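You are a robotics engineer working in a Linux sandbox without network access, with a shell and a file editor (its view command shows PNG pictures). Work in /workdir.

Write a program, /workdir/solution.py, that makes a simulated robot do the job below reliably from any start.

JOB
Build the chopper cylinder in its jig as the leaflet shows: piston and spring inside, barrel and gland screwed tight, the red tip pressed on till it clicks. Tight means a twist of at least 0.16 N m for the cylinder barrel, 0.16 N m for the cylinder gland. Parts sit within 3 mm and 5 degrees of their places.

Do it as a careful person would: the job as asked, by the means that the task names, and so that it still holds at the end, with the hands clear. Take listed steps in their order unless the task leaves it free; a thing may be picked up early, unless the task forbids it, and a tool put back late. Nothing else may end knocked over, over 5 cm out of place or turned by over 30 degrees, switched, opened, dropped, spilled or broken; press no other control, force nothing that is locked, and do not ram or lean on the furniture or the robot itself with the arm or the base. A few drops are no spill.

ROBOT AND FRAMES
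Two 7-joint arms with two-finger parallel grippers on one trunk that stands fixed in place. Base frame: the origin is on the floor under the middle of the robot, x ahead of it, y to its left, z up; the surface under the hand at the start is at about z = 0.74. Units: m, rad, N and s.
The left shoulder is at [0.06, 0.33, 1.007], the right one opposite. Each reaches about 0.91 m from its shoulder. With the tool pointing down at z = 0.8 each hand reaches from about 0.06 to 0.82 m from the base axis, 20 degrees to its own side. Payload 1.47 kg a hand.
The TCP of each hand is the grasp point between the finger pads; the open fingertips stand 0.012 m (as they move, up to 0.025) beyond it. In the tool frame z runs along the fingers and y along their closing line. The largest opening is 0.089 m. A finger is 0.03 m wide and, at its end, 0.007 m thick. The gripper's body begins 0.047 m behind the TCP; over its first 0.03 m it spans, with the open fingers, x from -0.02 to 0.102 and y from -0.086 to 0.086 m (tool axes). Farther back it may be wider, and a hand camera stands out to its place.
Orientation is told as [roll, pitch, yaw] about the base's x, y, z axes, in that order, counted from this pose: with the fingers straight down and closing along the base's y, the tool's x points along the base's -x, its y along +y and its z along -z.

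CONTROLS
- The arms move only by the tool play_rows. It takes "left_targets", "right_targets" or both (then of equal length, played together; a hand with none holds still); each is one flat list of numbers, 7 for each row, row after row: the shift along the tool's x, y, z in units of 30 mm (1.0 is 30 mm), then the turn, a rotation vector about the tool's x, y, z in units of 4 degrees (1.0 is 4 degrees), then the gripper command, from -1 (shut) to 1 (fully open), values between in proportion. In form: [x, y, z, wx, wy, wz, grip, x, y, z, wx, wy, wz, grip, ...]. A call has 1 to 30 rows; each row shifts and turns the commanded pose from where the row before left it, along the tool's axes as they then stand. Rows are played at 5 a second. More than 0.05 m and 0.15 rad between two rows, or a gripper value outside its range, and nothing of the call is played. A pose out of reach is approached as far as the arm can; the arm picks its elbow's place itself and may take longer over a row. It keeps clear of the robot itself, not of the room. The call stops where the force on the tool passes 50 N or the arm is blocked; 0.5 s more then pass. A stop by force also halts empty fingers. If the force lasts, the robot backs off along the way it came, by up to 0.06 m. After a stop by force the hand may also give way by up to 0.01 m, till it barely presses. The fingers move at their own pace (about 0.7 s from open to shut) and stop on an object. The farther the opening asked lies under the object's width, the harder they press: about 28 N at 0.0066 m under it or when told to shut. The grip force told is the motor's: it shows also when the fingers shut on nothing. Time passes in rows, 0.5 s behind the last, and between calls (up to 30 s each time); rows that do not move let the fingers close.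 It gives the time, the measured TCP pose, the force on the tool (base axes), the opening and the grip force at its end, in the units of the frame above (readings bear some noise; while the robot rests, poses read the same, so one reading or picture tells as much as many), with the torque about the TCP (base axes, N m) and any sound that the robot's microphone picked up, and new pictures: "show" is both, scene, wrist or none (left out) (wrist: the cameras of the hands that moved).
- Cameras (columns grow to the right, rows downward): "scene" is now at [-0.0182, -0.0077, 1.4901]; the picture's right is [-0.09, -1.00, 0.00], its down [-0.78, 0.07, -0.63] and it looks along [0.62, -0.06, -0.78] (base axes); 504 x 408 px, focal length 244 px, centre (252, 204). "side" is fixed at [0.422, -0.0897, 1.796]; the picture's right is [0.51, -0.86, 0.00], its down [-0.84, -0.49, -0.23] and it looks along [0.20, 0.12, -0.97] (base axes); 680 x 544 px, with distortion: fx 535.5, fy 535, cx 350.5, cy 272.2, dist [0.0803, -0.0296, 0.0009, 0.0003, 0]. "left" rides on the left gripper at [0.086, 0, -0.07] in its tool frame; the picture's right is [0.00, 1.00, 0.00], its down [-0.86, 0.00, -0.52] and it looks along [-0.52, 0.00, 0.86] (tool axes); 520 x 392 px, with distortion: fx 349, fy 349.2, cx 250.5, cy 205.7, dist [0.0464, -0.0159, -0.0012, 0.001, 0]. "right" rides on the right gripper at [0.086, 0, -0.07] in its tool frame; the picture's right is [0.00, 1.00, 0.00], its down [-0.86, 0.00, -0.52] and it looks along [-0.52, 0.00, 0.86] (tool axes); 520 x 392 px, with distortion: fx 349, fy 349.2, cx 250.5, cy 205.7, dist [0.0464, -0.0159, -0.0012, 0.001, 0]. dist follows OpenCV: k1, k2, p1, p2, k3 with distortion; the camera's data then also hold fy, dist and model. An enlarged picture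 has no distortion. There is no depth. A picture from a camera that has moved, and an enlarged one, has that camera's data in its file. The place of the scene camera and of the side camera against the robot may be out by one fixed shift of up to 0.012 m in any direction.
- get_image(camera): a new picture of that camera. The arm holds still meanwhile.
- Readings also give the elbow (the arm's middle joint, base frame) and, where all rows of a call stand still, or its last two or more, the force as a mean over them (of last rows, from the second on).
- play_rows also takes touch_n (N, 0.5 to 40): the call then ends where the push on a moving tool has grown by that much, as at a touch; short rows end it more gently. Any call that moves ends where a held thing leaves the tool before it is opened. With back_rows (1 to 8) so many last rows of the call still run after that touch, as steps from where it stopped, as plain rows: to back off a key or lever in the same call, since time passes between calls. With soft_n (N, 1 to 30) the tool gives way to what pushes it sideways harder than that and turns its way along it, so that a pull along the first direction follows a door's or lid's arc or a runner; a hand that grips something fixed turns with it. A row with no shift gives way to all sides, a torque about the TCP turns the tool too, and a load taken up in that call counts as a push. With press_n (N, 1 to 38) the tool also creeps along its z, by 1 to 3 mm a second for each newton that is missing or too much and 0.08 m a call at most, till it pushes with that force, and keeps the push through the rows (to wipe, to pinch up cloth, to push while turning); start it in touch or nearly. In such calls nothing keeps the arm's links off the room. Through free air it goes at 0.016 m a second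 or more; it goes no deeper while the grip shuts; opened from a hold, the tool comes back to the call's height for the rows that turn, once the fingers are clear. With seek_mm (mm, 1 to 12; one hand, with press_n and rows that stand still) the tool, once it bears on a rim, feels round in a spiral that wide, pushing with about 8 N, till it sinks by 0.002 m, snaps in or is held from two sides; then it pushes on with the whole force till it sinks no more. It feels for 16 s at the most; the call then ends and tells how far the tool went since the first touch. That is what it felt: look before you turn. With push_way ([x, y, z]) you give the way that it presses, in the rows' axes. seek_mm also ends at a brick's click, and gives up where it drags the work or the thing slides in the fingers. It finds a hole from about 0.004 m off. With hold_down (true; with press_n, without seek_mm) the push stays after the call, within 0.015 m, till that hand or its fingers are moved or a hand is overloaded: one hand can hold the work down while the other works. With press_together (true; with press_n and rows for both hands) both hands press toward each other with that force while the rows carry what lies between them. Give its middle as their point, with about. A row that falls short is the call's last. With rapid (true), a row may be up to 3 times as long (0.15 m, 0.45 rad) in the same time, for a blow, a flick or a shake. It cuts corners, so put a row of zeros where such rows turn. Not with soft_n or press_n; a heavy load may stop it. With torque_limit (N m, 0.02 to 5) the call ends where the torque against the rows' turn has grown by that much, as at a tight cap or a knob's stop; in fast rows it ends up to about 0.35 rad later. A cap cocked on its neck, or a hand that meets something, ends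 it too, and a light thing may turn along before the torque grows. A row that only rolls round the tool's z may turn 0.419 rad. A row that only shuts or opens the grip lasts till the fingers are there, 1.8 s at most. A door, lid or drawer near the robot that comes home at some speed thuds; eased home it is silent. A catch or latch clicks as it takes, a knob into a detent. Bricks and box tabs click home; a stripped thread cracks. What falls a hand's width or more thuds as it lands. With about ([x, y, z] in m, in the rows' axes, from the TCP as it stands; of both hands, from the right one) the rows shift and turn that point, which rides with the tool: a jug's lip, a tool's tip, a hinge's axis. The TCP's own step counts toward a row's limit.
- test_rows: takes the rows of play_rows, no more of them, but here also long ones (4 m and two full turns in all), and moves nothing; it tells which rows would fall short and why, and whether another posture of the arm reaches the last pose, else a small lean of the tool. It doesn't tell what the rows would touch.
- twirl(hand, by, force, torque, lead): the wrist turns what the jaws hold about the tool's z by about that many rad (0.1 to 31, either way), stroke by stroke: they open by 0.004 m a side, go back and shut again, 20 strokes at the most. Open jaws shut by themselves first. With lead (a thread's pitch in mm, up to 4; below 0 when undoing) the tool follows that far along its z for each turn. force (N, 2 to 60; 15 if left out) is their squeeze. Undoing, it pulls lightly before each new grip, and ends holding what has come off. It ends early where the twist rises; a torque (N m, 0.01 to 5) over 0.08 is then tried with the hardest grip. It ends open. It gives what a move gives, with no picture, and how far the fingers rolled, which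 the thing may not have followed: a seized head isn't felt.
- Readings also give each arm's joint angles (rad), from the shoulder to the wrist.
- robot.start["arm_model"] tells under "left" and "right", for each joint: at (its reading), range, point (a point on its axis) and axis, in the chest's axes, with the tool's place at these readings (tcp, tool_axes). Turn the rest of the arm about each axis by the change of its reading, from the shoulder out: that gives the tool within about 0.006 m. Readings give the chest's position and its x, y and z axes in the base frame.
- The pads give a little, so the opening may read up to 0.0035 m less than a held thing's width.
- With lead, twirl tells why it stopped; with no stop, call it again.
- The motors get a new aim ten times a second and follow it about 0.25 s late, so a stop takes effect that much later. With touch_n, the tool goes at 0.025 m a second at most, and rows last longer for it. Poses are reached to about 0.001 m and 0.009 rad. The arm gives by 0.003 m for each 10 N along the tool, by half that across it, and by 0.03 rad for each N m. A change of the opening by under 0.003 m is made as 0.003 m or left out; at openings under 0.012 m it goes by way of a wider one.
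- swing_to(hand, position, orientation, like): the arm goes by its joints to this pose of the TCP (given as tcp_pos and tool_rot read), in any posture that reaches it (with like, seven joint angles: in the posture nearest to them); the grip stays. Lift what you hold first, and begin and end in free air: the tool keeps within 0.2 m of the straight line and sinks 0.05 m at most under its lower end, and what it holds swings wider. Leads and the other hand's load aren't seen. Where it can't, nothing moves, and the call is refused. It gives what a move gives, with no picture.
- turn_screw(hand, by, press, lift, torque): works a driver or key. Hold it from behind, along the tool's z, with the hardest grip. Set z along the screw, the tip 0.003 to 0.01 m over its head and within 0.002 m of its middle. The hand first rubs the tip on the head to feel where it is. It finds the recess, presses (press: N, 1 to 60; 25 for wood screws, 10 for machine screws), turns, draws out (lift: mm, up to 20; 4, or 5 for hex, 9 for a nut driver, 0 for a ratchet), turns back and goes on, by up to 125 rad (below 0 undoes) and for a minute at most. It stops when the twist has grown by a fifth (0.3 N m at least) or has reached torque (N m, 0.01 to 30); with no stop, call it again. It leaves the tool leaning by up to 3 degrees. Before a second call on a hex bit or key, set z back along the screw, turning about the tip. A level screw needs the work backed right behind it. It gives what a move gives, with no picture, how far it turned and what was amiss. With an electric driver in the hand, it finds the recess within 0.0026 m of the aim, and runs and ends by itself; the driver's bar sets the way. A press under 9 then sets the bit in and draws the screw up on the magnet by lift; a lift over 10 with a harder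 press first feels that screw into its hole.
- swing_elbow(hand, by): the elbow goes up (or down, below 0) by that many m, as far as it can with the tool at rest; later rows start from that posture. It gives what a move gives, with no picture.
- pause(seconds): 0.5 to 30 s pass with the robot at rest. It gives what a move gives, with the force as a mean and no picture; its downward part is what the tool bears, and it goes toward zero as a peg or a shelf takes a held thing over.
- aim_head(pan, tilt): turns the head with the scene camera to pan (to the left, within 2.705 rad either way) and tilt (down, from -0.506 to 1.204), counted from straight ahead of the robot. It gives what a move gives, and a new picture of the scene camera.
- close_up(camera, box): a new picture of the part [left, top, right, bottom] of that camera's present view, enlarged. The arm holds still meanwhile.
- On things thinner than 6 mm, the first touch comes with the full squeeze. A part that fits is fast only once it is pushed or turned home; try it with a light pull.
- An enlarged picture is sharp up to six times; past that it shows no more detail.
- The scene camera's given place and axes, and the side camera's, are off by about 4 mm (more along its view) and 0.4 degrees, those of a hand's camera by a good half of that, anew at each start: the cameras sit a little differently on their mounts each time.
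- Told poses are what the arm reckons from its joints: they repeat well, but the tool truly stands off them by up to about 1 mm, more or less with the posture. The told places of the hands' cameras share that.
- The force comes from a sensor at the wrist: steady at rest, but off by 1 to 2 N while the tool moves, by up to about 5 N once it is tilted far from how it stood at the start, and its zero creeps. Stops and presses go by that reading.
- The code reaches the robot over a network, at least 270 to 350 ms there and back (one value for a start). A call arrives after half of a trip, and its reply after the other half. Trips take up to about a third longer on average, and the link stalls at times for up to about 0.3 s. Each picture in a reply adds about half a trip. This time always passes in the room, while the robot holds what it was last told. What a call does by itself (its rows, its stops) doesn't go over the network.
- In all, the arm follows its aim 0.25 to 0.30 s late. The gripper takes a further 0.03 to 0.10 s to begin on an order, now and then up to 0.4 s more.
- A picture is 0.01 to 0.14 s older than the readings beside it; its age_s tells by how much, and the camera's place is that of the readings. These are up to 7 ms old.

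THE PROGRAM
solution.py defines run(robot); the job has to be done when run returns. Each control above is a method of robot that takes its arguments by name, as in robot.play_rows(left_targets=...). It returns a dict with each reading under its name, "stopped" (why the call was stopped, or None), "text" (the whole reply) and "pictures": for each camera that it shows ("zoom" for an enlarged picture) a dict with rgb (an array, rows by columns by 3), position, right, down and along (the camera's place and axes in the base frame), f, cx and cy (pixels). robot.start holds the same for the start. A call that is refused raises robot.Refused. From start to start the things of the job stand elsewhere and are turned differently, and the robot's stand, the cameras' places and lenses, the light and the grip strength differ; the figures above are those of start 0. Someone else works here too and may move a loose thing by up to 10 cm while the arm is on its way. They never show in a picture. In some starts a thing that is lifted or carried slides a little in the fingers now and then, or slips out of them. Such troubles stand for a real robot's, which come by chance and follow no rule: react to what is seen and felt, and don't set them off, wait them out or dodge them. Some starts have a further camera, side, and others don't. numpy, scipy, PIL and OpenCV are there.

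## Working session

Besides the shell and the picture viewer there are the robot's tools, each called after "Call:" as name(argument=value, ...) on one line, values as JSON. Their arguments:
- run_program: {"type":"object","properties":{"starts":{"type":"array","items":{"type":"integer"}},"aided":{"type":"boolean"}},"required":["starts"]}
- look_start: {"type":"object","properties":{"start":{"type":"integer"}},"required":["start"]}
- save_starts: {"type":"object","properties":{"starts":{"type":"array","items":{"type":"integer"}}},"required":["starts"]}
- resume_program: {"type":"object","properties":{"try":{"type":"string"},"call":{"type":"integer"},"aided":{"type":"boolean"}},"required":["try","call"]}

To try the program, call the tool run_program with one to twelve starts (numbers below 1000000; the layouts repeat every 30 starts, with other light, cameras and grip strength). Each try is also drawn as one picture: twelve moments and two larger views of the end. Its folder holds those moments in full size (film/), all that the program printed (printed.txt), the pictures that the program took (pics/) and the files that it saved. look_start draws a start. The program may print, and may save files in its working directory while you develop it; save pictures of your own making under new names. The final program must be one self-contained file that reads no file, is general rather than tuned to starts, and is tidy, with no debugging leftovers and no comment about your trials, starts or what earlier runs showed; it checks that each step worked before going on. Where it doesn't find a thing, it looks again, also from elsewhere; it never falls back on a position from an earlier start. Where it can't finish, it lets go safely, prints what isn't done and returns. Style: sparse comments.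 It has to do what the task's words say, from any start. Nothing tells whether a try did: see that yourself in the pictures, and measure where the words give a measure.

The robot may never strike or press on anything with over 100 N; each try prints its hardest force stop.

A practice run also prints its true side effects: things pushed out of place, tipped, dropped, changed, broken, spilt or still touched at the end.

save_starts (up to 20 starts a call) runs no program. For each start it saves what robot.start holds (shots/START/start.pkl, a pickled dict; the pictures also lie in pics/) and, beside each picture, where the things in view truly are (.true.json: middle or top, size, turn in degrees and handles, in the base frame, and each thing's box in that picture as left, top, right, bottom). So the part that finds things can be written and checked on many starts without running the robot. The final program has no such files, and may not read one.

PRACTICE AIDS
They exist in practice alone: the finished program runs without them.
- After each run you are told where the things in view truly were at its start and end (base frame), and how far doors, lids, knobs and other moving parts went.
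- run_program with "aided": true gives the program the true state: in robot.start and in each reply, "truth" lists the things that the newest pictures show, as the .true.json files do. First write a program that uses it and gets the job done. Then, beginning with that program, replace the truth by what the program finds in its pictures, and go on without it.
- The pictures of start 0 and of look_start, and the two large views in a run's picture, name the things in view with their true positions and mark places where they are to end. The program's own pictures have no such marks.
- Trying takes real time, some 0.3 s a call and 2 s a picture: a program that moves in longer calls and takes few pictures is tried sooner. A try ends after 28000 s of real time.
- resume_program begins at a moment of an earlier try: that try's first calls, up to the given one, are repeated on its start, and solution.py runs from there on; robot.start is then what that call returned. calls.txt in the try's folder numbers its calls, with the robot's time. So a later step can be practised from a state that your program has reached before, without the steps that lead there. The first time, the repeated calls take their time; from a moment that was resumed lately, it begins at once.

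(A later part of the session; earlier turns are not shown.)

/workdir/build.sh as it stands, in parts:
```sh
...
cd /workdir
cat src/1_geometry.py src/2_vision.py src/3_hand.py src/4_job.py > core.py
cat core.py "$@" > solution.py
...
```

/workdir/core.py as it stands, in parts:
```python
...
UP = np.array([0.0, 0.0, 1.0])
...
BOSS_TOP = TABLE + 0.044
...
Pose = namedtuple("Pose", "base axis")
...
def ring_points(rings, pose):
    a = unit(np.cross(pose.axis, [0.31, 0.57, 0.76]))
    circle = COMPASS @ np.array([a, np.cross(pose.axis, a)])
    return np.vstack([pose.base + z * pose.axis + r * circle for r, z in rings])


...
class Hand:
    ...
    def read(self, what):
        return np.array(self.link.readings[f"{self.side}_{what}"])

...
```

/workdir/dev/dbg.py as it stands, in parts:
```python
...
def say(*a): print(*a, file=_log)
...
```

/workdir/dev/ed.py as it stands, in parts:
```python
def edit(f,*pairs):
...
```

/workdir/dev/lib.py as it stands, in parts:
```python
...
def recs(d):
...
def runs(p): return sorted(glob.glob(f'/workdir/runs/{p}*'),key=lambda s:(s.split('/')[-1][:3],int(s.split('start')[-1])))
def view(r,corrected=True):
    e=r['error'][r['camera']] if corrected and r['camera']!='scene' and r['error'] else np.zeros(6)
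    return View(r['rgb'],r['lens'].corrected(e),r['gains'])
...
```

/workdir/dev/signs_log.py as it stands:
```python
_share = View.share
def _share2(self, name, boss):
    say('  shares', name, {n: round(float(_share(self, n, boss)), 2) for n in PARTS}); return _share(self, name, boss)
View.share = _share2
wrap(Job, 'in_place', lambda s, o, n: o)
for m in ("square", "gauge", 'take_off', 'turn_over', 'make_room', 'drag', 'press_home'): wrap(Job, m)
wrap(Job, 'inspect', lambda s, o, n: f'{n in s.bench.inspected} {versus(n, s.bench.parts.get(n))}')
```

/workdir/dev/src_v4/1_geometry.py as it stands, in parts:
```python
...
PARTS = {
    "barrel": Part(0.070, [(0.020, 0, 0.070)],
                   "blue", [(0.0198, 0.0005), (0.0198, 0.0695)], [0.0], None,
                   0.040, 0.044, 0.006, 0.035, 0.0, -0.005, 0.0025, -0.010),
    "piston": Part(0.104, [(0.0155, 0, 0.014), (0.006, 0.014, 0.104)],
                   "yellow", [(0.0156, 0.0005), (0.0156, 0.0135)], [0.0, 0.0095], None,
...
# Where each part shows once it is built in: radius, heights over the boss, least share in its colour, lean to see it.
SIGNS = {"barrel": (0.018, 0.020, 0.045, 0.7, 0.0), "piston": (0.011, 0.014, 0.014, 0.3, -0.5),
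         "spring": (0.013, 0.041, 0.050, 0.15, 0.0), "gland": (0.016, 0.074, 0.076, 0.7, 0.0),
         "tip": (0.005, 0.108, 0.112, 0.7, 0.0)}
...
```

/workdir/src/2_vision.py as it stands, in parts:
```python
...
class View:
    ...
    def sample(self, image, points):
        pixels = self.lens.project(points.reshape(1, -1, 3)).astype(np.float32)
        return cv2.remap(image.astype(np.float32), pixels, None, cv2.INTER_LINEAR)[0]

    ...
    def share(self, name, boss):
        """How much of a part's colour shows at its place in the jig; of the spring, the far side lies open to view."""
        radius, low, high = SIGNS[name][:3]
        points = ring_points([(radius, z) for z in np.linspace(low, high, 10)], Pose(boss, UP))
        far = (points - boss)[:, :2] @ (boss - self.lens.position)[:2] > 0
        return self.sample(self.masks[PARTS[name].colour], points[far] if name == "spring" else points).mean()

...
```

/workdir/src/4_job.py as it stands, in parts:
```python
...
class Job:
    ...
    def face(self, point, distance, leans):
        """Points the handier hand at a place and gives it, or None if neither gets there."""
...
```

```bash
cd /workdir/dev && cat > u5.py <<'EOF'
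exec(open('lib.py').read())
import os,collections
S=collections.defaultdict(list); ims=[]
for d in runs('02[6-9]')+runs('03')+runs('042'):
    if not os.path.exists(d+'/rec.pkl'): continue
    R=recs(d); feet=[r['T']['foot']['centre'] for r in R if 'foot' in r['T']]
    if not feet: continue
    boss=np.r_[feet[0][0]+.0065,feet[0][1],BOSS_TOP]
    for r in R:
        if not r['tag'].startswith('in_place') or r['camera']=='scene': continue
        name=r['tag'].split()[1]; v=view(r)
        here=lambda n:(lambda g:bool(g and np.hypot(*(g['centre'][:2]-boss[:2]))<.006))(r['T'].get(n))
        if name=='tip' and not here('tip') and v.share('tip',boss)>.5: print(r['run'],r['T'].get('tip'),boss)
        if name in('barrel','spring','piston'):
            pts=ring_points([(.018,z) for z in np.linspace(.02,.045,10)],Pose(boss,UP)); far=(pts-boss)[:,:2]@(boss-v.lens.position)[:2]>0
            s=v.sample(v.masks['blue'],pts); S[name,here('barrel'),here(name)].append((s[far].mean(),s[~far].mean(),s.mean()))
for k in sorted(S): print(k,len(S[k]),'far/near/all',*np.percentile(S[k],[0,50,100],axis=0).T)
EOF
python3 u5.py
```

```text
028_start10 {'name': 'rod tip', 'centre': [0.631, 0.056, 0.893], 'size': [0.022, 0.022, 0.018], 'yaw': -154.0, 'tilt': 42, 'foot_top_z': [0.876, 0.91]} [0.63 0.05 0.78]
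028_start10 {'name': 'rod tip', 'centre': [0.631, 0.056, 0.893], 'size': [0.022, 0.022, 0.018], 'yaw': -154.0, 'tilt': 41, 'foot_top_z': [0.876, 0.91]} [0.63 0.05 0.78]
028_start10 {'name': 'rod tip', 'centre': [0.631, 0.056, 0.893], 'size': [0.022, 0.022, 0.018], 'yaw': -154.0, 'tilt': 40, 'foot_top_z': [0.876, 0.91]} [0.63 0.05 0.78]
('barrel', False, False) 49 far/near/all [0.   0.   0.03] [0. 0. 0.] [0.   0.   0.02]
('piston', True, False) 21 far/near/all [0.2  0.5  0.89] [0.27 0.79 0.98] [0.38 0.64 0.84]
('piston', True, True) 64 far/near/all [0.07 0.27 0.66] [0.11 0.69 0.9 ] [0.25 0.47 0.56]
('spring', True, False) 25 far/near/all [0.38 0.56 0.85] [0.71 0.81 0.92] [0.56 0.72 0.88]
('spring', True, True) 63 far/near/all [0.22 0.29 0.38] [0.66 0.79 0.89] [0.49 0.53 0.62]
```

```bash
cd /workdir && python3 - <<'EOF'
exec(open('dev/ed.py').read())
edit('1_geometry.py',('"barrel": (0.018, 0.020, 0.045, 0.7, 0.0)','"barrel": (0.018, 0.020, 0.045, 0.5, 0.0)'))
EOF
cat > dev/leanviews.py <<'EOF'


_in_place = Job.in_place
def _lean_views(self, name):
    for lean in (0.2, 0.3, 0.4) if name != "piston" else ():
        hand = self.face(self.bench.boss + UP * 0.06, 0.11, [lean])
        if hand:
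            view = hand.view(ring_points([(0.035, 0.01), (0.02, 0.12)], Pose(hand.boss, UP)))
            say('LEANVIEW', name, lean, self.bench.built, {n: round(float(_share(view, n, hand.boss)), 2) for n in PARTS})
_fit = Job.fit
def _fit2(self, name):
    if not self.setbacks:
        _lean_views(self, "before " + name)
    _fit(self, name)
    if name == "tip":
        _lean_views(self, "end")
Job.fit = _fit2
EOF
./build.sh dev/dbg.py dev/signs_log.py dev/leanviews.py
```

```text
1533 solution.py
```

Call:
run_program(starts=[51,21,26,50], aided=true)

```text
start 51: the program ran to its end; ended at 697 s after 323 calls; force stops 0; side effects: none; picture: runs/045_start51/film.png
truly, at the start (base frame, m): piston with rod middle [0.635, 0.271, 0.792], turned -57.0 degrees; return spring middle [0.747, -0.16, 0.758], turned 133.0 degrees; cylinder barrel middle [0.576, 0.165, 0.76], turned -176.0 degrees; cylinder gland middle [0.63, -0.039, 0.753], turned 136.0 degrees; rod tip middle [0.522, -0.24, 0.749], turned -150.0 degrees; cylinder foot middle [0.723, -0.05, 0.768], turned -90.0 degrees
truly, at the end (base frame, m): piston with rod middle [0.73, -0.051, 0.836], turned -87.0 degrees; return spring middle [0.73, -0.049, 0.816], turned 102.0 degrees; cylinder barrel middle [0.73, -0.05, 0.809], turned -152.0 degrees; cylinder gland middle [0.73, -0.05, 0.849], turned 129.0 degrees; rod tip middle [0.73, -0.051, 0.887], turned 135.0 degrees
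The cylinder is built.

start 21: the program ran to its end; ended at 698 s after 323 calls; force stops 0; side effects: none; picture: runs/045_start21/film.png
truly, at the start (base frame, m): piston with rod middle [0.635, 0.271, 0.792], turned -57.0 degrees; return spring middle [0.747, -0.16, 0.758], turned 133.0 degrees; cylinder barrel middle [0.576, 0.165, 0.76], turned -176.0 degrees; cylinder gland middle [0.63, -0.039, 0.753], turned 136.0 degrees; rod tip middle [0.522, -0.24, 0.749], turned -150.0 degrees; cylinder foot middle [0.723, -0.05, 0.768], turned -90.0 degrees
truly, at the end (base frame, m): piston with rod middle [0.731, -0.051, 0.836], turned -87.0 degrees; return spring middle [0.731, -0.052, 0.816], turned 102.0 degrees; cylinder barrel middle [0.73, -0.05, 0.809], turned -167.0 degrees; cylinder gland middle [0.73, -0.05, 0.849], turned 128.0 degrees; rod tip middle [0.731, -0.05, 0.887], turned 135.0 degrees
The cylinder is built.

start 26: the program ran to its end; ended at 647 s after 295 calls; force stops 0; side effects: none; picture: runs/045_start26/film.png
truly, at the start (base frame, m): piston with rod middle [0.809, -0.198, 0.792], turned 104.0 degrees; return spring middle [0.639, 0.066, 0.758], turned 78.0 degrees; cylinder barrel middle [0.528, -0.006, 0.76], turned -13.0 degrees; cylinder gland middle [0.484, -0.193, 0.753], turned 156.0 degrees; rod tip middle [0.606, -0.219, 0.749], turned 177.0 degrees; cylinder foot middle [0.673, -0.05, 0.768], turned -90.0 degrees
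truly, at the end (base frame, m): piston with rod middle [0.68, -0.05, 0.836], turned 104.0 degrees; return spring middle [0.681, -0.05, 0.816], turned 57.0 degrees; cylinder barrel middle [0.68, -0.05, 0.809], turned -167.0 degrees; cylinder gland middle [0.68, -0.05, 0.849], turned 101.0 degrees; rod tip middle [0.68, -0.05, 0.887], turned 146.0 degrees
The cylinder is built.

start 50: the program ran to its end; ended at 666 s after 303 calls; force stops 0; side effects: none; picture: runs/045_start50/film.png
truly, at the start (base frame, m): piston with rod middle [0.745, 0.172, 0.792], turned -137.0 degrees; return spring middle [0.635, -0.25, 0.758], turned -36.0 degrees; cylinder barrel middle [0.692, -0.164, 0.76], turned 24.0 degrees; cylinder gland middle [0.558, -0.224, 0.753], turned -100.0 degrees; rod tip middle [0.652, 0.123, 0.749], turned -36.0 degrees; cylinder foot middle [0.673, 0.0, 0.768], turned -90.0 degrees
truly, at the end (base frame, m): piston with rod middle [0.68, 0.0, 0.836], turned -136.0 degrees; return spring middle [0.679, -0.002, 0.816], turned -43.0 degrees; cylinder barrel middle [0.68, 0.0, 0.809], turned -153.0 degrees; cylinder gland middle [0.68, 0.0, 0.849], turned -90.0 degrees; rod tip middle [0.68, 0.0, 0.887], turned -67.0 degrees
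The cylinder is built.
```

```bash
cd /workdir; python3 - <<'EOF'
import glob,re,collections
S=collections.defaultdict(list)
order=['barrel','piston','spring','gland','tip']
for f in glob.glob('runs/045*/log.txt'):
    for l in open(f):
        if l.startswith('LEANVIEW'):
            m=re.match(r"LEANVIEW .* (0\.\d) (\[.*\]) (\{.*\})",l); lean,built,sh=m.group(1),eval(m.group(2)),eval(m.group(3))
            if len(built)<5: S[order[len(built)],'absent',lean].append(sh[order[len(built)]])
            if built: S[built[-1],'present',lean].append(sh[built[-1]])
for k in sorted(S):
    if k[0]!='piston': print(k,S[k])
EOF
python3 dev/sumlog.py 045
```

```text
('barrel', 'absent', '0.2') [0.0, 0.0, 0.0, 0.0]
('barrel', 'absent', '0.3') [0.0, 0.0, 0.0, 0.0]
('barrel', 'absent', '0.4') [0.0, 0.0, 0.0, 0.0]
('barrel', 'present', '0.2') [0.92, 0.92, 0.92, 0.93]
('barrel', 'present', '0.3') [0.93, 0.93, 0.93, 0.93]
('barrel', 'present', '0.4') [0.93, 0.93, 0.92, 0.93]
('gland', 'absent', '0.2') [0.08, 0.04, 0.08, 0.05]
('gland', 'absent', '0.3') [0.07, 0.03, 0.09, 0.02]
('gland', 'absent', '0.4') [0.04, 0.0, 0.01, 0.0]
('gland', 'present', '0.2') [0.89, 0.88, 0.88, 0.87]
('gland', 'present', '0.3') [0.88, 0.88, 0.88, 0.88]
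('gland', 'present', '0.4') [0.89, 0.88, 0.88, 0.88]
('spring', 'absent', '0.2') [0.0, 0.0, 0.0, 0.0]
('spring', 'absent', '0.3') [0.0, 0.0, 0.0, 0.0]
('spring', 'absent', '0.4') [0.0, 0.0, 0.0, 0.0]
('spring', 'present', '0.2') [0.56, 0.51, 0.52, 0.5]
('spring', 'present', '0.3') [0.52, 0.45, 0.48, 0.47]
('spring', 'present', '0.4') [0.44, 0.37, 0.41, 0.42]
('tip', 'absent', '0.2') [0.0, 0.0, 0.0, 0.0]
('tip', 'absent', '0.3') [0.0, 0.0, 0.0, 0.0]
('tip', 'absent', '0.4') [0.0, 0.0, 0.0, 0.0]
('tip', 'present', '0.2') [1.0, 1.0, 1.0, 1.0]
('tip', 'present', '0.3') [1.0, 1.0, 1.0, 1.0]
('tip', 'present', '0.4') [1.0, 1.0, 1.0, 1.0]
045_start21 barrel right [-97. 120. -12.] strokes 9 peak 0.25; gland right [-112.   90.  -12.] strokes 12 peak 0.26; nudge tip; press_home right:heard: snap @29
045_start26 barrel right [-22. 150.   0.] strokes 8 peak 0.25; gland right [-82. 150.  -6.] strokes 8 peak 0.28; press_home right:heard: snap @20
045_start50 MOVED? left barrel (0.0s) False true [0.565, 0.103, 0.775] tilt 0 yaw -148.0 err_mm [-20.3 -70.6   0. ] axi; barrel left [-150.  120.   -6.] strokes 9 peak 0.24; nudge piston; gland right [-97. 120. -12.] strokes 9 peak 0.24; press_home left:heard: snap @20
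045_start51 barrel right [-97. 120. -12.] strokes 9 peak 0.28; gland right [-112.   90.  -12.] strokes 12 peak 0.28; press_home right:heard: snap @20
```

```bash
cd /workdir && python3 - <<'EOF'
exec(open('dev/ed.py').read())
edit('1_geometry.py',('"gland": (0.016, 0.074, 0.076, 0.7, 0.0)','"gland": (0.016, 0.074, 0.076, 0.6, 0.0)'))
EOF
./build.sh && awk 'length>120' solution.py; rm -rf dev/src_v5; cp -r src dev/src_v5; md5sum solution.py
```

```text
1436 solution.py
16889c26630c8e618dd2e504fd4c69eb  solution.py
```

Call:
run_program(starts=[54,55,56,57,58,59,60,61,62,63,64,81])

```text
start 54: the program ran to its end; ended at 562 s after 242 calls; force stops 0; side effects: none; picture: runs/046_start54/film.png
truly, at the start (base frame, m): piston with rod middle [0.679, 0.161, 0.792], turned -69.0 degrees; return spring middle [0.558, -0.162, 0.758], turned 146.0 degrees; cylinder barrel middle [0.746, -0.032, 0.76], turned 113.0 degrees; cylinder gland middle [0.481, 0.065, 0.753], turned -77.0 degrees; rod tip middle [0.54, -0.115, 0.749], turned -82.0 degrees; cylinder foot middle [0.623, -0.05, 0.768], turned -90.0 degrees
truly, at the end (base frame, m): piston with rod middle [0.63, -0.05, 0.836], turned -64.0 degrees; return spring middle [0.628, -0.05, 0.816], turned 173.0 degrees; cylinder barrel middle [0.63, -0.05, 0.809], turned 163.0 degrees; cylinder gland middle [0.63, -0.05, 0.849], turned -76.0 degrees; rod tip middle [0.63, -0.05, 0.887], turned -44.0 degrees
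The cylinder is built.

start 55: the program ran to its end; ended at 567 s after 260 calls; force stops 0; side effects: none; picture: runs/046_start55/film.png
truly, at the start (base frame, m): piston with rod middle [0.633, 0.088, 0.792], turned -68.0 degrees; return spring middle [0.413, 0.026, 0.758], turned 28.0 degrees; cylinder barrel middle [0.479, -0.152, 0.76], turned 132.0 degrees; cylinder gland middle [0.689, -0.236, 0.753], turned -87.0 degrees; rod tip middle [0.57, -0.233, 0.749], turned 27.0 degrees; cylinder foot middle [0.623, -0.05, 0.768], turned -90.0 degrees
truly, at the end (base frame, m): piston with rod middle [0.629, -0.051, 0.836], turned -102.0 degrees; return spring middle [0.628, -0.05, 0.816], turned -42.0 degrees; cylinder barrel middle [0.63, -0.05, 0.809], turned 147.0 degrees; cylinder gland middle [0.63, -0.05, 0.849], turned -45.0 degrees; rod tip middle [0.629, -0.051, 0.887], turned 56.0 degrees
The cylinder is built.

start 56: the program ran to its end; ended at 613 s after 258 calls; force stops 0; side effects: none; picture: runs/046_start56/film.png
truly, at the start (base frame, m): piston with rod middle [0.809, -0.198, 0.792], turned 104.0 degrees; return spring middle [0.639, 0.066, 0.758], turned 78.0 degrees; cylinder barrel middle [0.528, -0.006, 0.76], turned -13.0 degrees; cylinder gland middle [0.484, -0.193, 0.753], turned 156.0 degrees; rod tip middle [0.606, -0.219, 0.749], turned 177.0 degrees; cylinder foot middle [0.673, -0.05, 0.768], turned -90.0 degrees
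truly, at the end (base frame, m): piston with rod middle [0.68, -0.051, 0.836], turned 102.0 degrees; return spring middle [0.68, -0.051, 0.816], turned 53.0 degrees; cylinder barrel middle [0.68, -0.05, 0.809], turned -147.0 degrees; cylinder gland middle [0.68, -0.05, 0.849], turned 176.0 degrees; rod tip middle [0.68, -0.051, 0.887], turned 161.0 degrees
The cylinder is built.

start 57: the program ran to its end; ended at 543 s after 250 calls; force stops 0; side effects: none; picture: runs/046_start57/film.png
truly, at the start (base frame, m): piston with rod middle [0.531, 0.06, 0.792], turned -123.0 degrees; return spring middle [0.718, 0.214, 0.758], turned 35.0 degrees; cylinder barrel middle [0.53, 0.248, 0.76], turned 70.0 degrees; cylinder gland middle [0.474, -0.033, 0.753], turned 90.0 degrees; rod tip middle [0.561, -0.188, 0.749], turned 96.0 degrees; cylinder foot middle [0.624, 0.1, 0.768], turned -90.0 degrees
truly, at the end (base frame, m): piston with rod middle [0.63, 0.1, 0.836], turned -134.0 degrees; return spring middle [0.631, 0.1, 0.816], turned 12.0 degrees; cylinder barrel middle [0.63, 0.1, 0.809], turned 69.0 degrees; cylinder gland middle [0.63, 0.1, 0.849], turned 96.0 degrees; rod tip middle [0.63, 0.1, 0.887], turned 126.0 degrees
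The cylinder is built.

start 58: the program ran to its end; ended at 590 s after 272 calls; force stops 0; side effects: none; picture: runs/046_start58/film.png
truly, at the start (base frame, m): piston with rod middle [0.581, -0.101, 0.792], turned 146.0 degrees; return spring middle [0.592, -0.22, 0.758], turned 168.0 degrees; cylinder barrel middle [0.8, -0.078, 0.76], turned 152.0 degrees; cylinder gland middle [0.697, -0.335, 0.753], turned 62.0 degrees; rod tip middle [0.562, 0.018, 0.749], turned -68.0 degrees
truly, at the end (base frame, m): piston with rod middle [0.68, -0.05, 0.836], turned 58.0 degrees; return spring middle [0.68, -0.05, 0.816], turned 133.0 degrees; cylinder barrel middle [0.68, -0.05, 0.809], turned -77.0 degrees; cylinder gland middle [0.68, -0.05, 0.849], turned 67.0 degrees; rod tip middle [0.681, -0.05, 0.887], turned -103.0 degrees
Trying again: the piston slipped out of the fingers.
Trying again: the piston slipped out of the fingers.
The cylinder is built.

start 59: the program ran to its end; ended at 765 s after 337 calls; force stops 0; side effects: none; picture: runs/046_start59/film.png
truly, at the start (base frame, m): piston with rod middle [0.56, 0.336, 0.792], turned 126.0 degrees; return spring middle [0.728, 0.06, 0.758], turned 90.0 degrees; cylinder barrel middle [0.661, 0.309, 0.76], turned 97.0 degrees; cylinder gland middle [0.576, -0.066, 0.753], turned 22.0 degrees; rod tip middle [0.678, -0.208, 0.749], turned -113.0 degrees; cylinder foot middle [0.623, 0.1, 0.768], turned -90.0 degrees
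truly, at the end (base frame, m): piston with rod middle [0.63, 0.1, 0.836], turned 122.0 degrees; return spring middle [0.63, 0.099, 0.816], turned 120.0 degrees; cylinder barrel middle [0.63, 0.1, 0.809], turned 133.0 degrees; cylinder gland middle [0.63, 0.1, 0.849], turned 59.0 degrees; rod tip middle [0.63, 0.1, 0.887], turned -101.0 degrees
Trying again: the piston slipped out of the fingers.
The cylinder is built.

start 60: the program ran to its end; ended at 522 s after 234 calls; force stops 0; side effects: none; picture: runs/046_start60/film.png
truly, at the start (base frame, m): piston with rod middle [0.643, 0.183, 0.792], turned 67.0 degrees; return spring middle [0.579, -0.18, 0.758], turned 35.0 degrees; cylinder barrel middle [0.494, 0.024, 0.76], turned -179.0 degrees; cylinder gland middle [0.667, -0.228, 0.753], turned -167.0 degrees; rod tip middle [0.572, -0.119, 0.749], turned 23.0 degrees; cylinder foot middle [0.624, 0.05, 0.768], turned -90.0 degrees
truly, at the end (base frame, m): piston with rod middle [0.631, 0.049, 0.836], turned 51.0 degrees; return spring middle [0.63, 0.048, 0.816], turned 73.0 degrees; cylinder barrel middle [0.63, 0.049, 0.809], turned 159.0 degrees; cylinder gland middle [0.63, 0.049, 0.849], turned -142.0 degrees; rod tip middle [0.63, 0.049, 0.887], turned 22.0 degrees
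The cylinder is built.

start 61: the program ran to its end; ended at 587 s after 257 calls; force stops 0; side effects: none; picture: runs/046_start61/film.png
truly, at the start (base frame, m): piston with rod middle [0.54, 0.318, 0.792], turned -147.0 degrees; return spring middle [0.522, 0.096, 0.758], turned -89.0 degrees; cylinder barrel middle [0.721, 0.212, 0.76], turned -52.0 degrees; cylinder gland middle [0.724, -0.06, 0.753], turned 8.0 degrees; rod tip middle [0.613, -0.09, 0.749], turned -11.0 degrees; cylinder foot middle [0.624, 0.1, 0.768], turned -90.0 degrees
truly, at the end (base frame, m): piston with rod middle [0.63, 0.1, 0.836], turned -132.0 degrees; return spring middle [0.63, 0.102, 0.816], turned -92.0 degrees; cylinder barrel middle [0.63, 0.1, 0.809], turned -133.0 degrees; cylinder gland middle [0.63, 0.1, 0.849], turned 32.0 degrees; rod tip middle [0.63, 0.1, 0.887], turned -11.0 degrees
The cylinder is built.

start 62: the program ran to its end; ended at 538 s after 242 calls; force stops 0; side effects: none; picture: runs/046_start62/film.png
truly, at the start (base frame, m): piston with rod middle [0.673, 0.071, 0.792], turned 33.0 degrees; return spring middle [0.695, -0.296, 0.758], turned -95.0 degrees; cylinder barrel middle [0.57, -0.005, 0.76], turned 168.0 degrees; cylinder gland middle [0.763, -0.287, 0.753], turned -124.0 degrees; rod tip middle [0.803, 0.034, 0.749], turned -35.0 degrees
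truly, at the end (base frame, m): piston with rod middle [0.68, -0.05, 0.836], turned 34.0 degrees; return spring middle [0.679, -0.05, 0.816], turned -83.0 degrees; cylinder barrel middle [0.68, -0.05, 0.809], turned -145.0 degrees; cylinder gland middle [0.68, -0.05, 0.849], turned -83.0 degrees; rod tip middle [0.68, -0.05, 0.887], turned -45.0 degrees
The cylinder is built.

start 63: the program ran to its end; ended at 534 s after 245 calls; force stops 0; side effects: none; picture: runs/046_start63/film.png
truly, at the start (base frame, m): piston with rod middle [0.622, 0.267, 0.792], turned -60.0 degrees; return spring middle [0.72, 0.325, 0.758], turned -44.0 degrees; cylinder barrel middle [0.76, 0.176, 0.76], turned -171.0 degrees; cylinder gland middle [0.635, -0.031, 0.753], turned 127.0 degrees; rod tip middle [0.657, -0.145, 0.749], turned 28.0 degrees; cylinder foot middle [0.623, 0.15, 0.768], turned -90.0 degrees
truly, at the end (base frame, m): piston with rod middle [0.63, 0.15, 0.836], turned -74.0 degrees; return spring middle [0.63, 0.15, 0.816], turned -46.0 degrees; cylinder barrel middle [0.63, 0.15, 0.809], turned 172.0 degrees; cylinder gland middle [0.63, 0.15, 0.849], turned 160.0 degrees; rod tip middle [0.63, 0.15, 0.887], turned 59.0 degrees
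The cylinder is built.

start 64: the program ran to its end; ended at 537 s after 234 calls; force stops 0; side effects: none; picture: runs/046_start64/film.png
truly, at the start (base frame, m): piston with rod middle [0.631, 0.191, 0.792], turned 42.0 degrees; return spring middle [0.633, -0.162, 0.758], turned -132.0 degrees; cylinder barrel middle [0.426, 0.122, 0.76], turned 47.0 degrees; cylinder gland middle [0.737, -0.018, 0.753], turned -67.0 degrees; rod tip middle [0.525, -0.155, 0.749], turned -3.0 degrees; cylinder foot middle [0.624, 0.05, 0.768], turned -90.0 degrees
truly, at the end (base frame, m): piston with rod middle [0.63, 0.05, 0.836], turned 13.0 degrees; return spring middle [0.63, 0.05, 0.816], turned -132.0 degrees; cylinder barrel middle [0.63, 0.05, 0.809], turned 156.0 degrees; cylinder gland middle [0.63, 0.05, 0.849], turned -41.0 degrees; rod tip middle [0.63, 0.05, 0.887], turned 29.0 degrees
The cylinder is built.

start 81: the program ran to its end; ended at 640 s after 289 calls; force stops 0; side effects: none; picture: runs/046_start81/film.png
truly, at the start (base frame, m): piston with rod middle [0.635, 0.271, 0.792], turned -57.0 degrees; return spring middle [0.747, -0.16, 0.758], turned 133.0 degrees; cylinder barrel middle [0.576, 0.165, 0.76], turned -176.0 degrees; cylinder gland middle [0.63, -0.039, 0.753], turned 136.0 degrees; rod tip middle [0.522, -0.24, 0.749], turned -150.0 degrees; cylinder foot middle [0.723, -0.05, 0.768], turned -90.0 degrees
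truly, at the end (base frame, m): piston with rod middle [0.73, -0.05, 0.836], turned -88.0 degrees; return spring middle [0.729, -0.051, 0.816], turned 104.0 degrees; cylinder barrel middle [0.73, -0.05, 0.809], turned -154.0 degrees; cylinder gland middle [0.73, -0.05, 0.849], turned 115.0 degrees; rod tip middle [0.73, -0.05, 0.887], turned -135.0 degrees
The cylinder is built.
```

Call:
run_program(starts=[65,66,67,68,69,70,71,72,73,74,75,76])

```text
start 65: the program ran to its end; ended at 562 s after 238 calls; force stops 0; side effects: none; picture: runs/047_start65/film.png
truly, at the start (base frame, m): piston with rod middle [0.521, -0.061, 0.792], turned 32.0 degrees; return spring middle [0.64, -0.003, 0.758], turned -152.0 degrees; cylinder barrel middle [0.549, 0.328, 0.76], turned -54.0 degrees; cylinder gland middle [0.589, 0.222, 0.753], turned -2.0 degrees; rod tip middle [0.702, -0.112, 0.749], turned -149.0 degrees; cylinder foot middle [0.673, 0.1, 0.768], turned -90.0 degrees
truly, at the end (base frame, m): piston with rod middle [0.68, 0.1, 0.836], turned 77.0 degrees; return spring middle [0.678, 0.1, 0.816], turned -135.0 degrees; cylinder barrel middle [0.68, 0.1, 0.809], turned 172.0 degrees; cylinder gland middle [0.68, 0.1, 0.849], turned 38.0 degrees; rod tip middle [0.68, 0.099, 0.887], turned -134.0 degrees
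The cylinder is built.

start 66: the program ran to its end; ended at 534 s after 232 calls; force stops 0; side effects: none; picture: runs/047_start66/film.png
truly, at the start (base frame, m): piston with rod middle [0.505, 0.075, 0.792], turned 47.0 degrees; return spring middle [0.596, 0.229, 0.758], turned -76.0 degrees; cylinder barrel middle [0.519, 0.01, 0.76], turned 8.0 degrees; cylinder gland middle [0.611, 0.157, 0.753], turned 173.0 degrees; rod tip middle [0.652, -0.049, 0.749], turned 133.0 degrees; cylinder foot middle [0.624, 0.05, 0.768], turned -90.0 degrees
truly, at the end (base frame, m): piston with rod middle [0.63, 0.051, 0.836], turned 15.0 degrees; return spring middle [0.629, 0.05, 0.816], turned -132.0 degrees; cylinder barrel middle [0.63, 0.05, 0.809], turned -113.0 degrees; cylinder gland middle [0.63, 0.05, 0.849], turned 153.0 degrees; rod tip middle [0.63, 0.051, 0.887], turned 133.0 degrees
The cylinder is built.

start 67: the program ran to its end; ended at 918 s after 388 calls; force stops 0; side effects: none; picture: runs/047_start67/film.png
truly, at the start (base frame, m): piston with rod middle [0.654, 0.331, 0.792], turned 171.0 degrees; return spring middle [0.673, 0.218, 0.758], turned -173.0 degrees; cylinder barrel middle [0.582, 0.095, 0.76], turned 59.0 degrees; cylinder gland middle [0.708, -0.186, 0.753], turned 172.0 degrees; rod tip middle [0.719, -0.029, 0.749], turned -180.0 degrees; cylinder foot middle [0.674, 0.1, 0.768], turned -90.0 degrees
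truly, at the end (base frame, m): piston with rod middle [0.68, 0.099, 0.836], turned 125.0 degrees; return spring middle [0.68, 0.099, 0.816], turned -178.0 degrees; cylinder barrel middle [0.68, 0.1, 0.809], turned -109.0 degrees; cylinder gland middle [0.68, 0.1, 0.849], turned -166.0 degrees; rod tip middle [0.68, 0.1, 0.887], turned -165.0 degrees
Trying again: the barrel slipped out of the fingers.
Trying again: the barrel does not take the thread.
Trying again: the tip slipped out of the fingers.
The cylinder is built.

start 68: the program ran to its end; ended at 624 s after 268 calls; force stops 0; side effects: none; picture: runs/047_start68/film.png
truly, at the start (base frame, m): piston with rod middle [0.756, -0.189, 0.792], turned -66.0 degrees; return spring middle [0.497, -0.136, 0.758], turned -43.0 degrees; cylinder barrel middle [0.558, 0.193, 0.76], turned -142.0 degrees; cylinder gland middle [0.571, -0.164, 0.753], turned -158.0 degrees; rod tip middle [0.437, 0.028, 0.749], turned -107.0 degrees; cylinder foot middle [0.623, 0.0, 0.768], turned -90.0 degrees
truly, at the end (base frame, m): piston with rod middle [0.631, -0.001, 0.836], turned -36.0 degrees; return spring middle [0.629, 0.0, 0.816], turned -22.0 degrees; cylinder barrel middle [0.63, 0.0, 0.809], turned -178.0 degrees; cylinder gland middle [0.63, 0.0, 0.849], turned 178.0 degrees; rod tip middle [0.631, 0.0, 0.887], turned -105.0 degrees
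The cylinder is built.

start 69: the program ran to its end; ended at 608 s after 261 calls; force stops 0; side effects: none; picture: runs/047_start69/film.png
truly, at the start (base frame, m): piston with rod middle [0.5, 0.047, 0.792], turned 127.0 degrees; return spring middle [0.722, -0.003, 0.758], turned -125.0 degrees; cylinder barrel middle [0.688, 0.19, 0.76], turned -114.0 degrees; cylinder gland middle [0.712, -0.121, 0.753], turned 44.0 degrees; rod tip middle [0.736, 0.1, 0.749], turned -124.0 degrees; cylinder foot middle [0.624, 0.05, 0.768], turned -90.0 degrees
truly, at the end (base frame, m): piston with rod middle [0.63, 0.05, 0.836], turned 155.0 degrees; return spring middle [0.629, 0.05, 0.816], turned -161.0 degrees; cylinder barrel middle [0.63, 0.05, 0.809], turned 76.0 degrees; cylinder gland middle [0.63, 0.05, 0.849], turned 80.0 degrees; rod tip middle [0.63, 0.05, 0.887], turned -156.0 degrees
The cylinder is built.

start 70: the program ran to its end; ended at 609 s after 268 calls; force stops 0; side effects: none; picture: runs/047_start70/film.png
truly, at the start (base frame, m): piston with rod middle [0.783, 0.104, 0.792], turned -10.0 degrees; return spring middle [0.577, -0.177, 0.758], turned -51.0 degrees; cylinder barrel middle [0.43, 0.157, 0.76], turned -159.0 degrees; cylinder gland middle [0.759, -0.193, 0.753], turned 146.0 degrees; rod tip middle [0.54, -0.104, 0.749], turned 175.0 degrees; cylinder foot middle [0.624, 0.05, 0.768], turned -90.0 degrees
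truly, at the end (base frame, m): piston with rod middle [0.63, 0.049, 0.836], turned -55.0 degrees; return spring middle [0.629, 0.049, 0.816], turned -10.0 degrees; cylinder barrel middle [0.63, 0.05, 0.809], turned -136.0 degrees; cylinder gland middle [0.63, 0.05, 0.849], turned -177.0 degrees; rod tip middle [0.63, 0.05, 0.887], turned -166.0 degrees
The cylinder is built.

start 71: the program ran to its end; ended at 545 s after 246 calls; force stops 0; side effects: none; picture: runs/047_start71/film.png
truly, at the start (base frame, m): piston with rod middle [0.772, 0.14, 0.792], turned 135.0 degrees; return spring middle [0.64, -0.295, 0.758], turned -98.0 degrees; cylinder barrel middle [0.669, -0.162, 0.76], turned 117.0 degrees; cylinder gland middle [0.501, -0.212, 0.753], turned -18.0 degrees; rod tip middle [0.581, -0.153, 0.749], turned 81.0 degrees; cylinder foot middle [0.623, -0.05, 0.768], turned -90.0 degrees
truly, at the end (base frame, m): piston with rod middle [0.63, -0.05, 0.836], turned 122.0 degrees; return spring middle [0.629, -0.048, 0.816], turned -69.0 degrees; cylinder barrel middle [0.63, -0.05, 0.809], turned 1.0 degrees; cylinder gland middle [0.63, -0.05, 0.849], turned -26.0 degrees; rod tip middle [0.63, -0.05, 0.887], turned 113.0 degrees
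The cylinder is built.

start 72: the program ran to its end; ended at 583 s after 259 calls; force stops 0; side effects: none; picture: runs/047_start72/film.png
truly, at the start (base frame, m): piston with rod middle [0.519, 0.044, 0.792], turned -78.0 degrees; return spring middle [0.733, 0.175, 0.758], turned -41.0 degrees; cylinder barrel middle [0.753, 0.085, 0.76], turned 72.0 degrees; cylinder gland middle [0.468, 0.173, 0.753], turned 30.0 degrees; rod tip middle [0.641, -0.114, 0.749], turned 120.0 degrees; cylinder foot middle [0.624, 0.15, 0.768], turned -90.0 degrees
truly, at the end (base frame, m): piston with rod middle [0.63, 0.15, 0.836], turned -48.0 degrees; return spring middle [0.628, 0.15, 0.816], turned -40.0 degrees; cylinder barrel middle [0.63, 0.15, 0.809], turned 151.0 degrees; cylinder gland middle [0.63, 0.15, 0.849], turned -7.0 degrees; rod tip middle [0.629, 0.15, 0.887], turned 179.0 degrees
The cylinder is built.

start 73: the program ran to its end; ended at 631 s after 277 calls; force stops 0; side effects: none; picture: runs/047_start73/film.png
truly, at the start (base frame, m): piston with rod middle [0.626, 0.163, 0.792], turned 122.0 degrees; return spring middle [0.708, -0.109, 0.758], turned -52.0 degrees; cylinder barrel middle [0.771, 0.024, 0.76], turned 39.0 degrees; cylinder gland middle [0.495, -0.267, 0.753], turned -128.0 degrees; rod tip middle [0.552, 0.076, 0.749], turned 72.0 degrees; cylinder foot middle [0.623, 0.0, 0.768], turned -90.0 degrees
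truly, at the end (base frame, m): piston with rod middle [0.631, 0.0, 0.836], turned 109.0 degrees; return spring middle [0.631, -0.001, 0.816], turned -57.0 degrees; cylinder barrel middle [0.63, 0.0, 0.809], turned -149.0 degrees; cylinder gland middle [0.63, 0.0, 0.849], turned -109.0 degrees; rod tip middle [0.631, 0.0, 0.887], turned 74.0 degrees
Trying again: the piston slipped out of the fingers.
The cylinder is built.

start 74: the program ran to its end; ended at 532 s after 232 calls; force stops 0; side effects: none; picture: runs/047_start74/film.png
truly, at the start (base frame, m): piston with rod middle [0.67, -0.126, 0.792], turned 53.0 degrees; return spring middle [0.466, 0.058, 0.758], turned -77.0 degrees; cylinder barrel middle [0.712, 0.133, 0.76], turned 149.0 degrees; cylinder gland middle [0.513, -0.143, 0.753], turned 18.0 degrees; rod tip middle [0.767, -0.217, 0.749], turned -135.0 degrees; cylinder foot middle [0.623, 0.0, 0.768], turned -90.0 degrees
truly, at the end (base frame, m): piston with rod middle [0.63, 0.0, 0.836], turned 51.0 degrees; return spring middle [0.63, -0.001, 0.816], turned -96.0 degrees; cylinder barrel middle [0.63, 0.0, 0.809], turned 157.0 degrees; cylinder gland middle [0.63, 0.0, 0.849], turned -19.0 degrees; rod tip middle [0.63, 0.0, 0.887], turned -120.0 degrees
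The cylinder is built.

start 75: the program ran to its end; ended at 570 s after 262 calls; force stops 0; side effects: none; picture: runs/047_start75/film.png
truly, at the start (base frame, m): piston with rod middle [0.42, 0.132, 0.792], turned -87.0 degrees; return spring middle [0.385, -0.129, 0.758], turned -54.0 degrees; cylinder barrel middle [0.513, 0.177, 0.76], turned 35.0 degrees; cylinder gland middle [0.589, -0.069, 0.753], turned -128.0 degrees; rod tip middle [0.617, 0.158, 0.749], turned -65.0 degrees; cylinder foot middle [0.624, 0.05, 0.768], turned -90.0 degrees
truly, at the end (base frame, m): piston with rod middle [0.63, 0.049, 0.836], turned -71.0 degrees; return spring middle [0.629, 0.049, 0.816], turned -60.0 degrees; cylinder barrel middle [0.63, 0.05, 0.809], turned -63.0 degrees; cylinder gland middle [0.63, 0.05, 0.849], turned -104.0 degrees; rod tip middle [0.63, 0.049, 0.887], turned -86.0 degrees
Trying again: the barrel slipped out of the fingers.
The cylinder is built.

start 76: the program ran to its end; ended at 941 s after 389 calls; force stops 0; side effects: none; picture: runs/047_start76/film.png
truly, at the start (base frame, m): piston with rod middle [0.478, 0.052, 0.792], turned 150.0 degrees; return spring middle [0.689, -0.002, 0.758], turned -46.0 degrees; cylinder barrel middle [0.584, 0.048, 0.76], turned 42.0 degrees; cylinder gland middle [0.555, -0.103, 0.753], turned 90.0 degrees; rod tip middle [0.763, -0.029, 0.749], turned -6.0 degrees; cylinder foot middle [0.624, 0.15, 0.768], turned -90.0 degrees
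truly, at the end (base frame, m): piston with rod middle [0.63, 0.15, 0.836], turned 179.0 degrees; return spring middle [0.632, 0.15, 0.816], turned -59.0 degrees; cylinder barrel middle [0.63, 0.15, 0.809], turned -41.0 degrees; cylinder gland middle [0.63, 0.15, 0.849], turned 151.0 degrees; rod tip middle [0.63, 0.15, 0.887], turned 3.0 degrees
Trying again: the barrel slipped out of the fingers.
Trying again: the barrel does not take the thread.
The cylinder is built.
```

Call:
run_program(starts=[77,78,79,80,82,83,84,85,86,87,88,89])

```text
start 77: the program ran to its end; ended at 560 s after 238 calls; force stops 0; side effects: none; picture: runs/048_start77/film.png
truly, at the start (base frame, m): piston with rod middle [0.58, 0.124, 0.792], turned -125.0 degrees; return spring middle [0.733, -0.147, 0.758], turned -179.0 degrees; cylinder barrel middle [0.409, -0.141, 0.76], turned 103.0 degrees; cylinder gland middle [0.713, 0.023, 0.753], turned -54.0 degrees; rod tip middle [0.558, 0.015, 0.749], turned -120.0 degrees; cylinder foot middle [0.623, -0.05, 0.768], turned -90.0 degrees
truly, at the end (base frame, m): piston with rod middle [0.63, -0.05, 0.836], turned -124.0 degrees; return spring middle [0.631, -0.049, 0.816], turned 176.0 degrees; cylinder barrel middle [0.63, -0.05, 0.809], turned 157.0 degrees; cylinder gland middle [0.63, -0.05, 0.849], turned -61.0 degrees; rod tip middle [0.631, -0.05, 0.887], turned -120.0 degrees
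The cylinder is built.

start 78: the program ran to its end; ended at 606 s after 269 calls; force stops 0; side effects: none; picture: runs/048_start78/film.png
truly, at the start (base frame, m): piston with rod middle [0.46, 0.177, 0.792], turned 32.0 degrees; return spring middle [0.463, -0.163, 0.758], turned 142.0 degrees; cylinder barrel middle [0.781, -0.035, 0.76], turned -8.0 degrees; cylinder gland middle [0.438, -0.097, 0.753], turned -151.0 degrees; rod tip middle [0.746, -0.148, 0.749], turned 149.0 degrees; cylinder foot middle [0.623, -0.05, 0.768], turned -90.0 degrees
truly, at the end (base frame, m): piston with rod middle [0.63, -0.05, 0.836], turned -15.0 degrees; return spring middle [0.628, -0.051, 0.816], turned 99.0 degrees; cylinder barrel middle [0.63, -0.05, 0.809], turned -121.0 degrees; cylinder gland middle [0.63, -0.05, 0.849], turned -99.0 degrees; rod tip middle [0.63, -0.05, 0.887], turned 180.0 degrees
The cylinder is built.

start 79: the program ran to its end; ended at 541 s after 233 calls; force stops 0; side effects: none; picture: runs/048_start79/film.png
truly, at the start (base frame, m): piston with rod middle [0.622, -0.146, 0.792], turned 98.0 degrees; return spring middle [0.651, -0.232, 0.758], turned 1.0 degrees; cylinder barrel middle [0.732, 0.054, 0.76], turned -128.0 degrees; cylinder gland middle [0.553, -0.195, 0.753], turned -128.0 degrees; rod tip middle [0.644, 0.312, 0.749], turned -82.0 degrees; cylinder foot middle [0.624, 0.05, 0.768], turned -90.0 degrees
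truly, at the end (base frame, m): piston with rod middle [0.63, 0.05, 0.836], turned 83.0 degrees; return spring middle [0.632, 0.05, 0.816], turned 53.0 degrees; cylinder barrel middle [0.63, 0.05, 0.809], turned -148.0 degrees; cylinder gland middle [0.63, 0.05, 0.849], turned -103.0 degrees; rod tip middle [0.63, 0.05, 0.887], turned -131.0 degrees
The cylinder is built.

start 80: the program ran to its end; ended at 603 s after 263 calls; force stops 0; side effects: none; picture: runs/048_start80/film.png
truly, at the start (base frame, m): piston with rod middle [0.745, 0.172, 0.792], turned -137.0 degrees; return spring middle [0.635, -0.25, 0.758], turned -36.0 degrees; cylinder barrel middle [0.692, -0.164, 0.76], turned 24.0 degrees; cylinder gland middle [0.558, -0.224, 0.753], turned -100.0 degrees; rod tip middle [0.652, 0.123, 0.749], turned -36.0 degrees
truly, at the end (base frame, m): piston with rod middle [0.68, 0.0, 0.836], turned -151.0 degrees; return spring middle [0.68, -0.001, 0.816], turned -15.0 degrees; cylinder barrel middle [0.68, 0.0, 0.809], turned -131.0 degrees; cylinder gland middle [0.68, 0.0, 0.849], turned -78.0 degrees; rod tip middle [0.68, 0.0, 0.887], turned -17.0 degrees
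The cylinder is built.

start 82: the program ran to its end; ended at 705 s after 319 calls; force stops 0; side effects: none; picture: runs/048_start82/film.png
truly, at the start (base frame, m): piston with rod middle [0.677, 0.257, 0.792], turned 175.0 degrees; return spring middle [0.504, -0.091, 0.758], turned -168.0 degrees; cylinder barrel middle [0.566, 0.239, 0.76], turned -128.0 degrees; cylinder gland middle [0.737, -0.049, 0.753], turned -150.0 degrees; rod tip middle [0.634, -0.144, 0.749], turned 153.0 degrees; cylinder foot middle [0.623, 0.0, 0.768], turned -90.0 degrees
truly, at the end (base frame, m): piston with rod middle [0.63, -0.001, 0.836], turned 179.0 degrees; return spring middle [0.629, 0.001, 0.816], turned -168.0 degrees; cylinder barrel middle [0.63, 0.0, 0.809], turned 130.0 degrees; cylinder gland middle [0.63, 0.0, 0.849], turned -107.0 degrees; rod tip middle [0.631, -0.001, 0.887], turned -131.0 degrees
Trying again: the barrel slipped out of the fingers.
Trying again: the piston slipped out of the fingers.
Trying again: the piston slipped out of the fingers.
The cylinder is built.

start 83: the program ran to its end; ended at 624 s after 268 calls; force stops 0; side effects: none; picture: runs/048_start83/film.png
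truly, at the start (base frame, m): piston with rod middle [0.527, -0.009, 0.792], turned -34.0 degrees; return spring middle [0.496, 0.048, 0.758], turned 103.0 degrees; cylinder barrel middle [0.668, 0.034, 0.76], turned -31.0 degrees; cylinder gland middle [0.539, -0.128, 0.753], turned 180.0 degrees; rod tip middle [0.748, 0.109, 0.749], turned 162.0 degrees; cylinder foot middle [0.623, 0.15, 0.768], turned -90.0 degrees
truly, at the end (base frame, m): piston with rod middle [0.63, 0.15, 0.836], turned -1.0 degrees; return spring middle [0.631, 0.149, 0.816], turned 103.0 degrees; cylinder barrel middle [0.63, 0.15, 0.809], turned 158.0 degrees; cylinder gland middle [0.63, 0.15, 0.849], turned -130.0 degrees; rod tip middle [0.63, 0.149, 0.887], turned -168.0 degrees
The cylinder is built.

start 84: the program ran to its end; ended at 543 s after 235 calls; force stops 0; side effects: none; picture: runs/048_start84/film.png
truly, at the start (base frame, m): piston with rod middle [0.679, 0.161, 0.792], turned -69.0 degrees; return spring middle [0.558, -0.162, 0.758], turned 146.0 degrees; cylinder barrel middle [0.746, -0.032, 0.76], turned 113.0 degrees; cylinder gland middle [0.481, 0.065, 0.753], turned -77.0 degrees; rod tip middle [0.54, -0.115, 0.749], turned -82.0 degrees; cylinder foot middle [0.623, -0.05, 0.768], turned -90.0 degrees
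truly, at the end (base frame, m): piston with rod middle [0.63, -0.05, 0.836], turned -84.0 degrees; return spring middle [0.628, -0.049, 0.816], turned 166.0 degrees; cylinder barrel middle [0.63, -0.05, 0.809], turned 155.0 degrees; cylinder gland middle [0.63, -0.05, 0.849], turned -66.0 degrees; rod tip middle [0.63, -0.051, 0.887], turned -89.0 degrees
The cylinder is built.

start 85: the program ran to its end; ended at 547 s after 249 calls; force stops 0; side effects: none; picture: runs/048_start85/film.png
truly, at the start (base frame, m): piston with rod middle [0.633, 0.088, 0.792], turned -68.0 degrees; return spring middle [0.413, 0.026, 0.758], turned 28.0 degrees; cylinder barrel middle [0.479, -0.152, 0.76], turned 132.0 degrees; cylinder gland middle [0.689, -0.236, 0.753], turned -87.0 degrees; rod tip middle [0.57, -0.233, 0.749], turned 27.0 degrees; cylinder foot middle [0.623, -0.05, 0.768], turned -90.0 degrees
truly, at the end (base frame, m): piston with rod middle [0.63, -0.051, 0.836], turned -82.0 degrees; return spring middle [0.63, -0.051, 0.816], turned 0.0 degrees; cylinder barrel middle [0.63, -0.05, 0.809], turned -27.0 degrees; cylinder gland middle [0.63, -0.05, 0.849], turned -49.0 degrees; rod tip middle [0.63, -0.05, 0.887], turned 105.0 degrees
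The cylinder is built.

start 86: the program ran to its end; ended at 561 s after 252 calls; force stops 0; side effects: none; picture: runs/048_start86/film.png
truly, at the start (base frame, m): piston with rod middle [0.809, -0.198, 0.792], turned 104.0 degrees; return spring middle [0.639, 0.066, 0.758], turned 78.0 degrees; cylinder barrel middle [0.528, -0.006, 0.76], turned -13.0 degrees; cylinder gland middle [0.484, -0.193, 0.753], turned 156.0 degrees; rod tip middle [0.606, -0.219, 0.749], turned 177.0 degrees
truly, at the end (base frame, m): piston with rod middle [0.68, -0.051, 0.836], turned 104.0 degrees; return spring middle [0.679, -0.051, 0.816], turned 57.0 degrees; cylinder barrel middle [0.68, -0.05, 0.809], turned 139.0 degrees; cylinder gland middle [0.68, -0.05, 0.849], turned 178.0 degrees; rod tip middle [0.68, -0.051, 0.887], turned 162.0 degrees
The cylinder is built.

start 87: the program ran to its end; ended at 524 s after 239 calls; force stops 0; side effects: none; picture: runs/048_start87/film.png
truly, at the start (base frame, m): piston with rod middle [0.531, 0.06, 0.792], turned -123.0 degrees; return spring middle [0.718, 0.214, 0.758], turned 35.0 degrees; cylinder barrel middle [0.53, 0.248, 0.76], turned 70.0 degrees; cylinder gland middle [0.474, -0.033, 0.753], turned 90.0 degrees; rod tip middle [0.561, -0.188, 0.749], turned 96.0 degrees; cylinder foot middle [0.624, 0.1, 0.768], turned -90.0 degrees
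truly, at the end (base frame, m): piston with rod middle [0.63, 0.1, 0.836], turned -138.0 degrees; return spring middle [0.629, 0.1, 0.816], turned 23.0 degrees; cylinder barrel middle [0.63, 0.1, 0.809], turned 70.0 degrees; cylinder gland middle [0.63, 0.1, 0.849], turned 94.0 degrees; rod tip middle [0.63, 0.1, 0.887], turned 95.0 degrees
The cylinder is built.

start 88: the program ran to its end; ended at 515 s after 233 calls; force stops 0; side effects: none; picture: runs/048_start88/film.png
truly, at the start (base frame, m): piston with rod middle [0.581, -0.1, 0.792], turned 146.0 degrees; return spring middle [0.592, -0.22, 0.758], turned 169.0 degrees; cylinder barrel middle [0.8, -0.078, 0.76], turned 152.0 degrees; cylinder gland middle [0.697, -0.335, 0.753], turned 62.0 degrees; rod tip middle [0.562, 0.018, 0.749], turned -68.0 degrees
truly, at the end (base frame, m): piston with rod middle [0.68, -0.051, 0.836], turned 58.0 degrees; return spring middle [0.679, -0.05, 0.816], turned -172.0 degrees; cylinder barrel middle [0.68, -0.05, 0.809], turned -69.0 degrees; cylinder gland middle [0.68, -0.05, 0.849], turned 113.0 degrees; rod tip middle [0.68, -0.05, 0.887], turned -94.0 degrees
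The cylinder is built.

start 89: the program ran to its end; ended at 597 s after 263 calls; force stops 0; side effects: none; picture: runs/048_start89/film.png
truly, at the start (base frame, m): piston with rod middle [0.56, 0.336, 0.792], turned 126.0 degrees; return spring middle [0.728, 0.06, 0.758], turned 90.0 degrees; cylinder barrel middle [0.661, 0.308, 0.76], turned 97.0 degrees; cylinder gland middle [0.576, -0.066, 0.753], turned 22.0 degrees; rod tip middle [0.677, -0.208, 0.749], turned -113.0 degrees; cylinder foot middle [0.624, 0.1, 0.768], turned -90.0 degrees
truly, at the end (base frame, m): piston with rod middle [0.63, 0.099, 0.836], turned 126.0 degrees; return spring middle [0.63, 0.098, 0.816], turned 121.0 degrees; cylinder barrel middle [0.63, 0.1, 0.809], turned -134.0 degrees; cylinder gland middle [0.63, 0.1, 0.849], turned 46.0 degrees; rod tip middle [0.63, 0.099, 0.887], turned -103.0 degrees
The cylinder is built.
```

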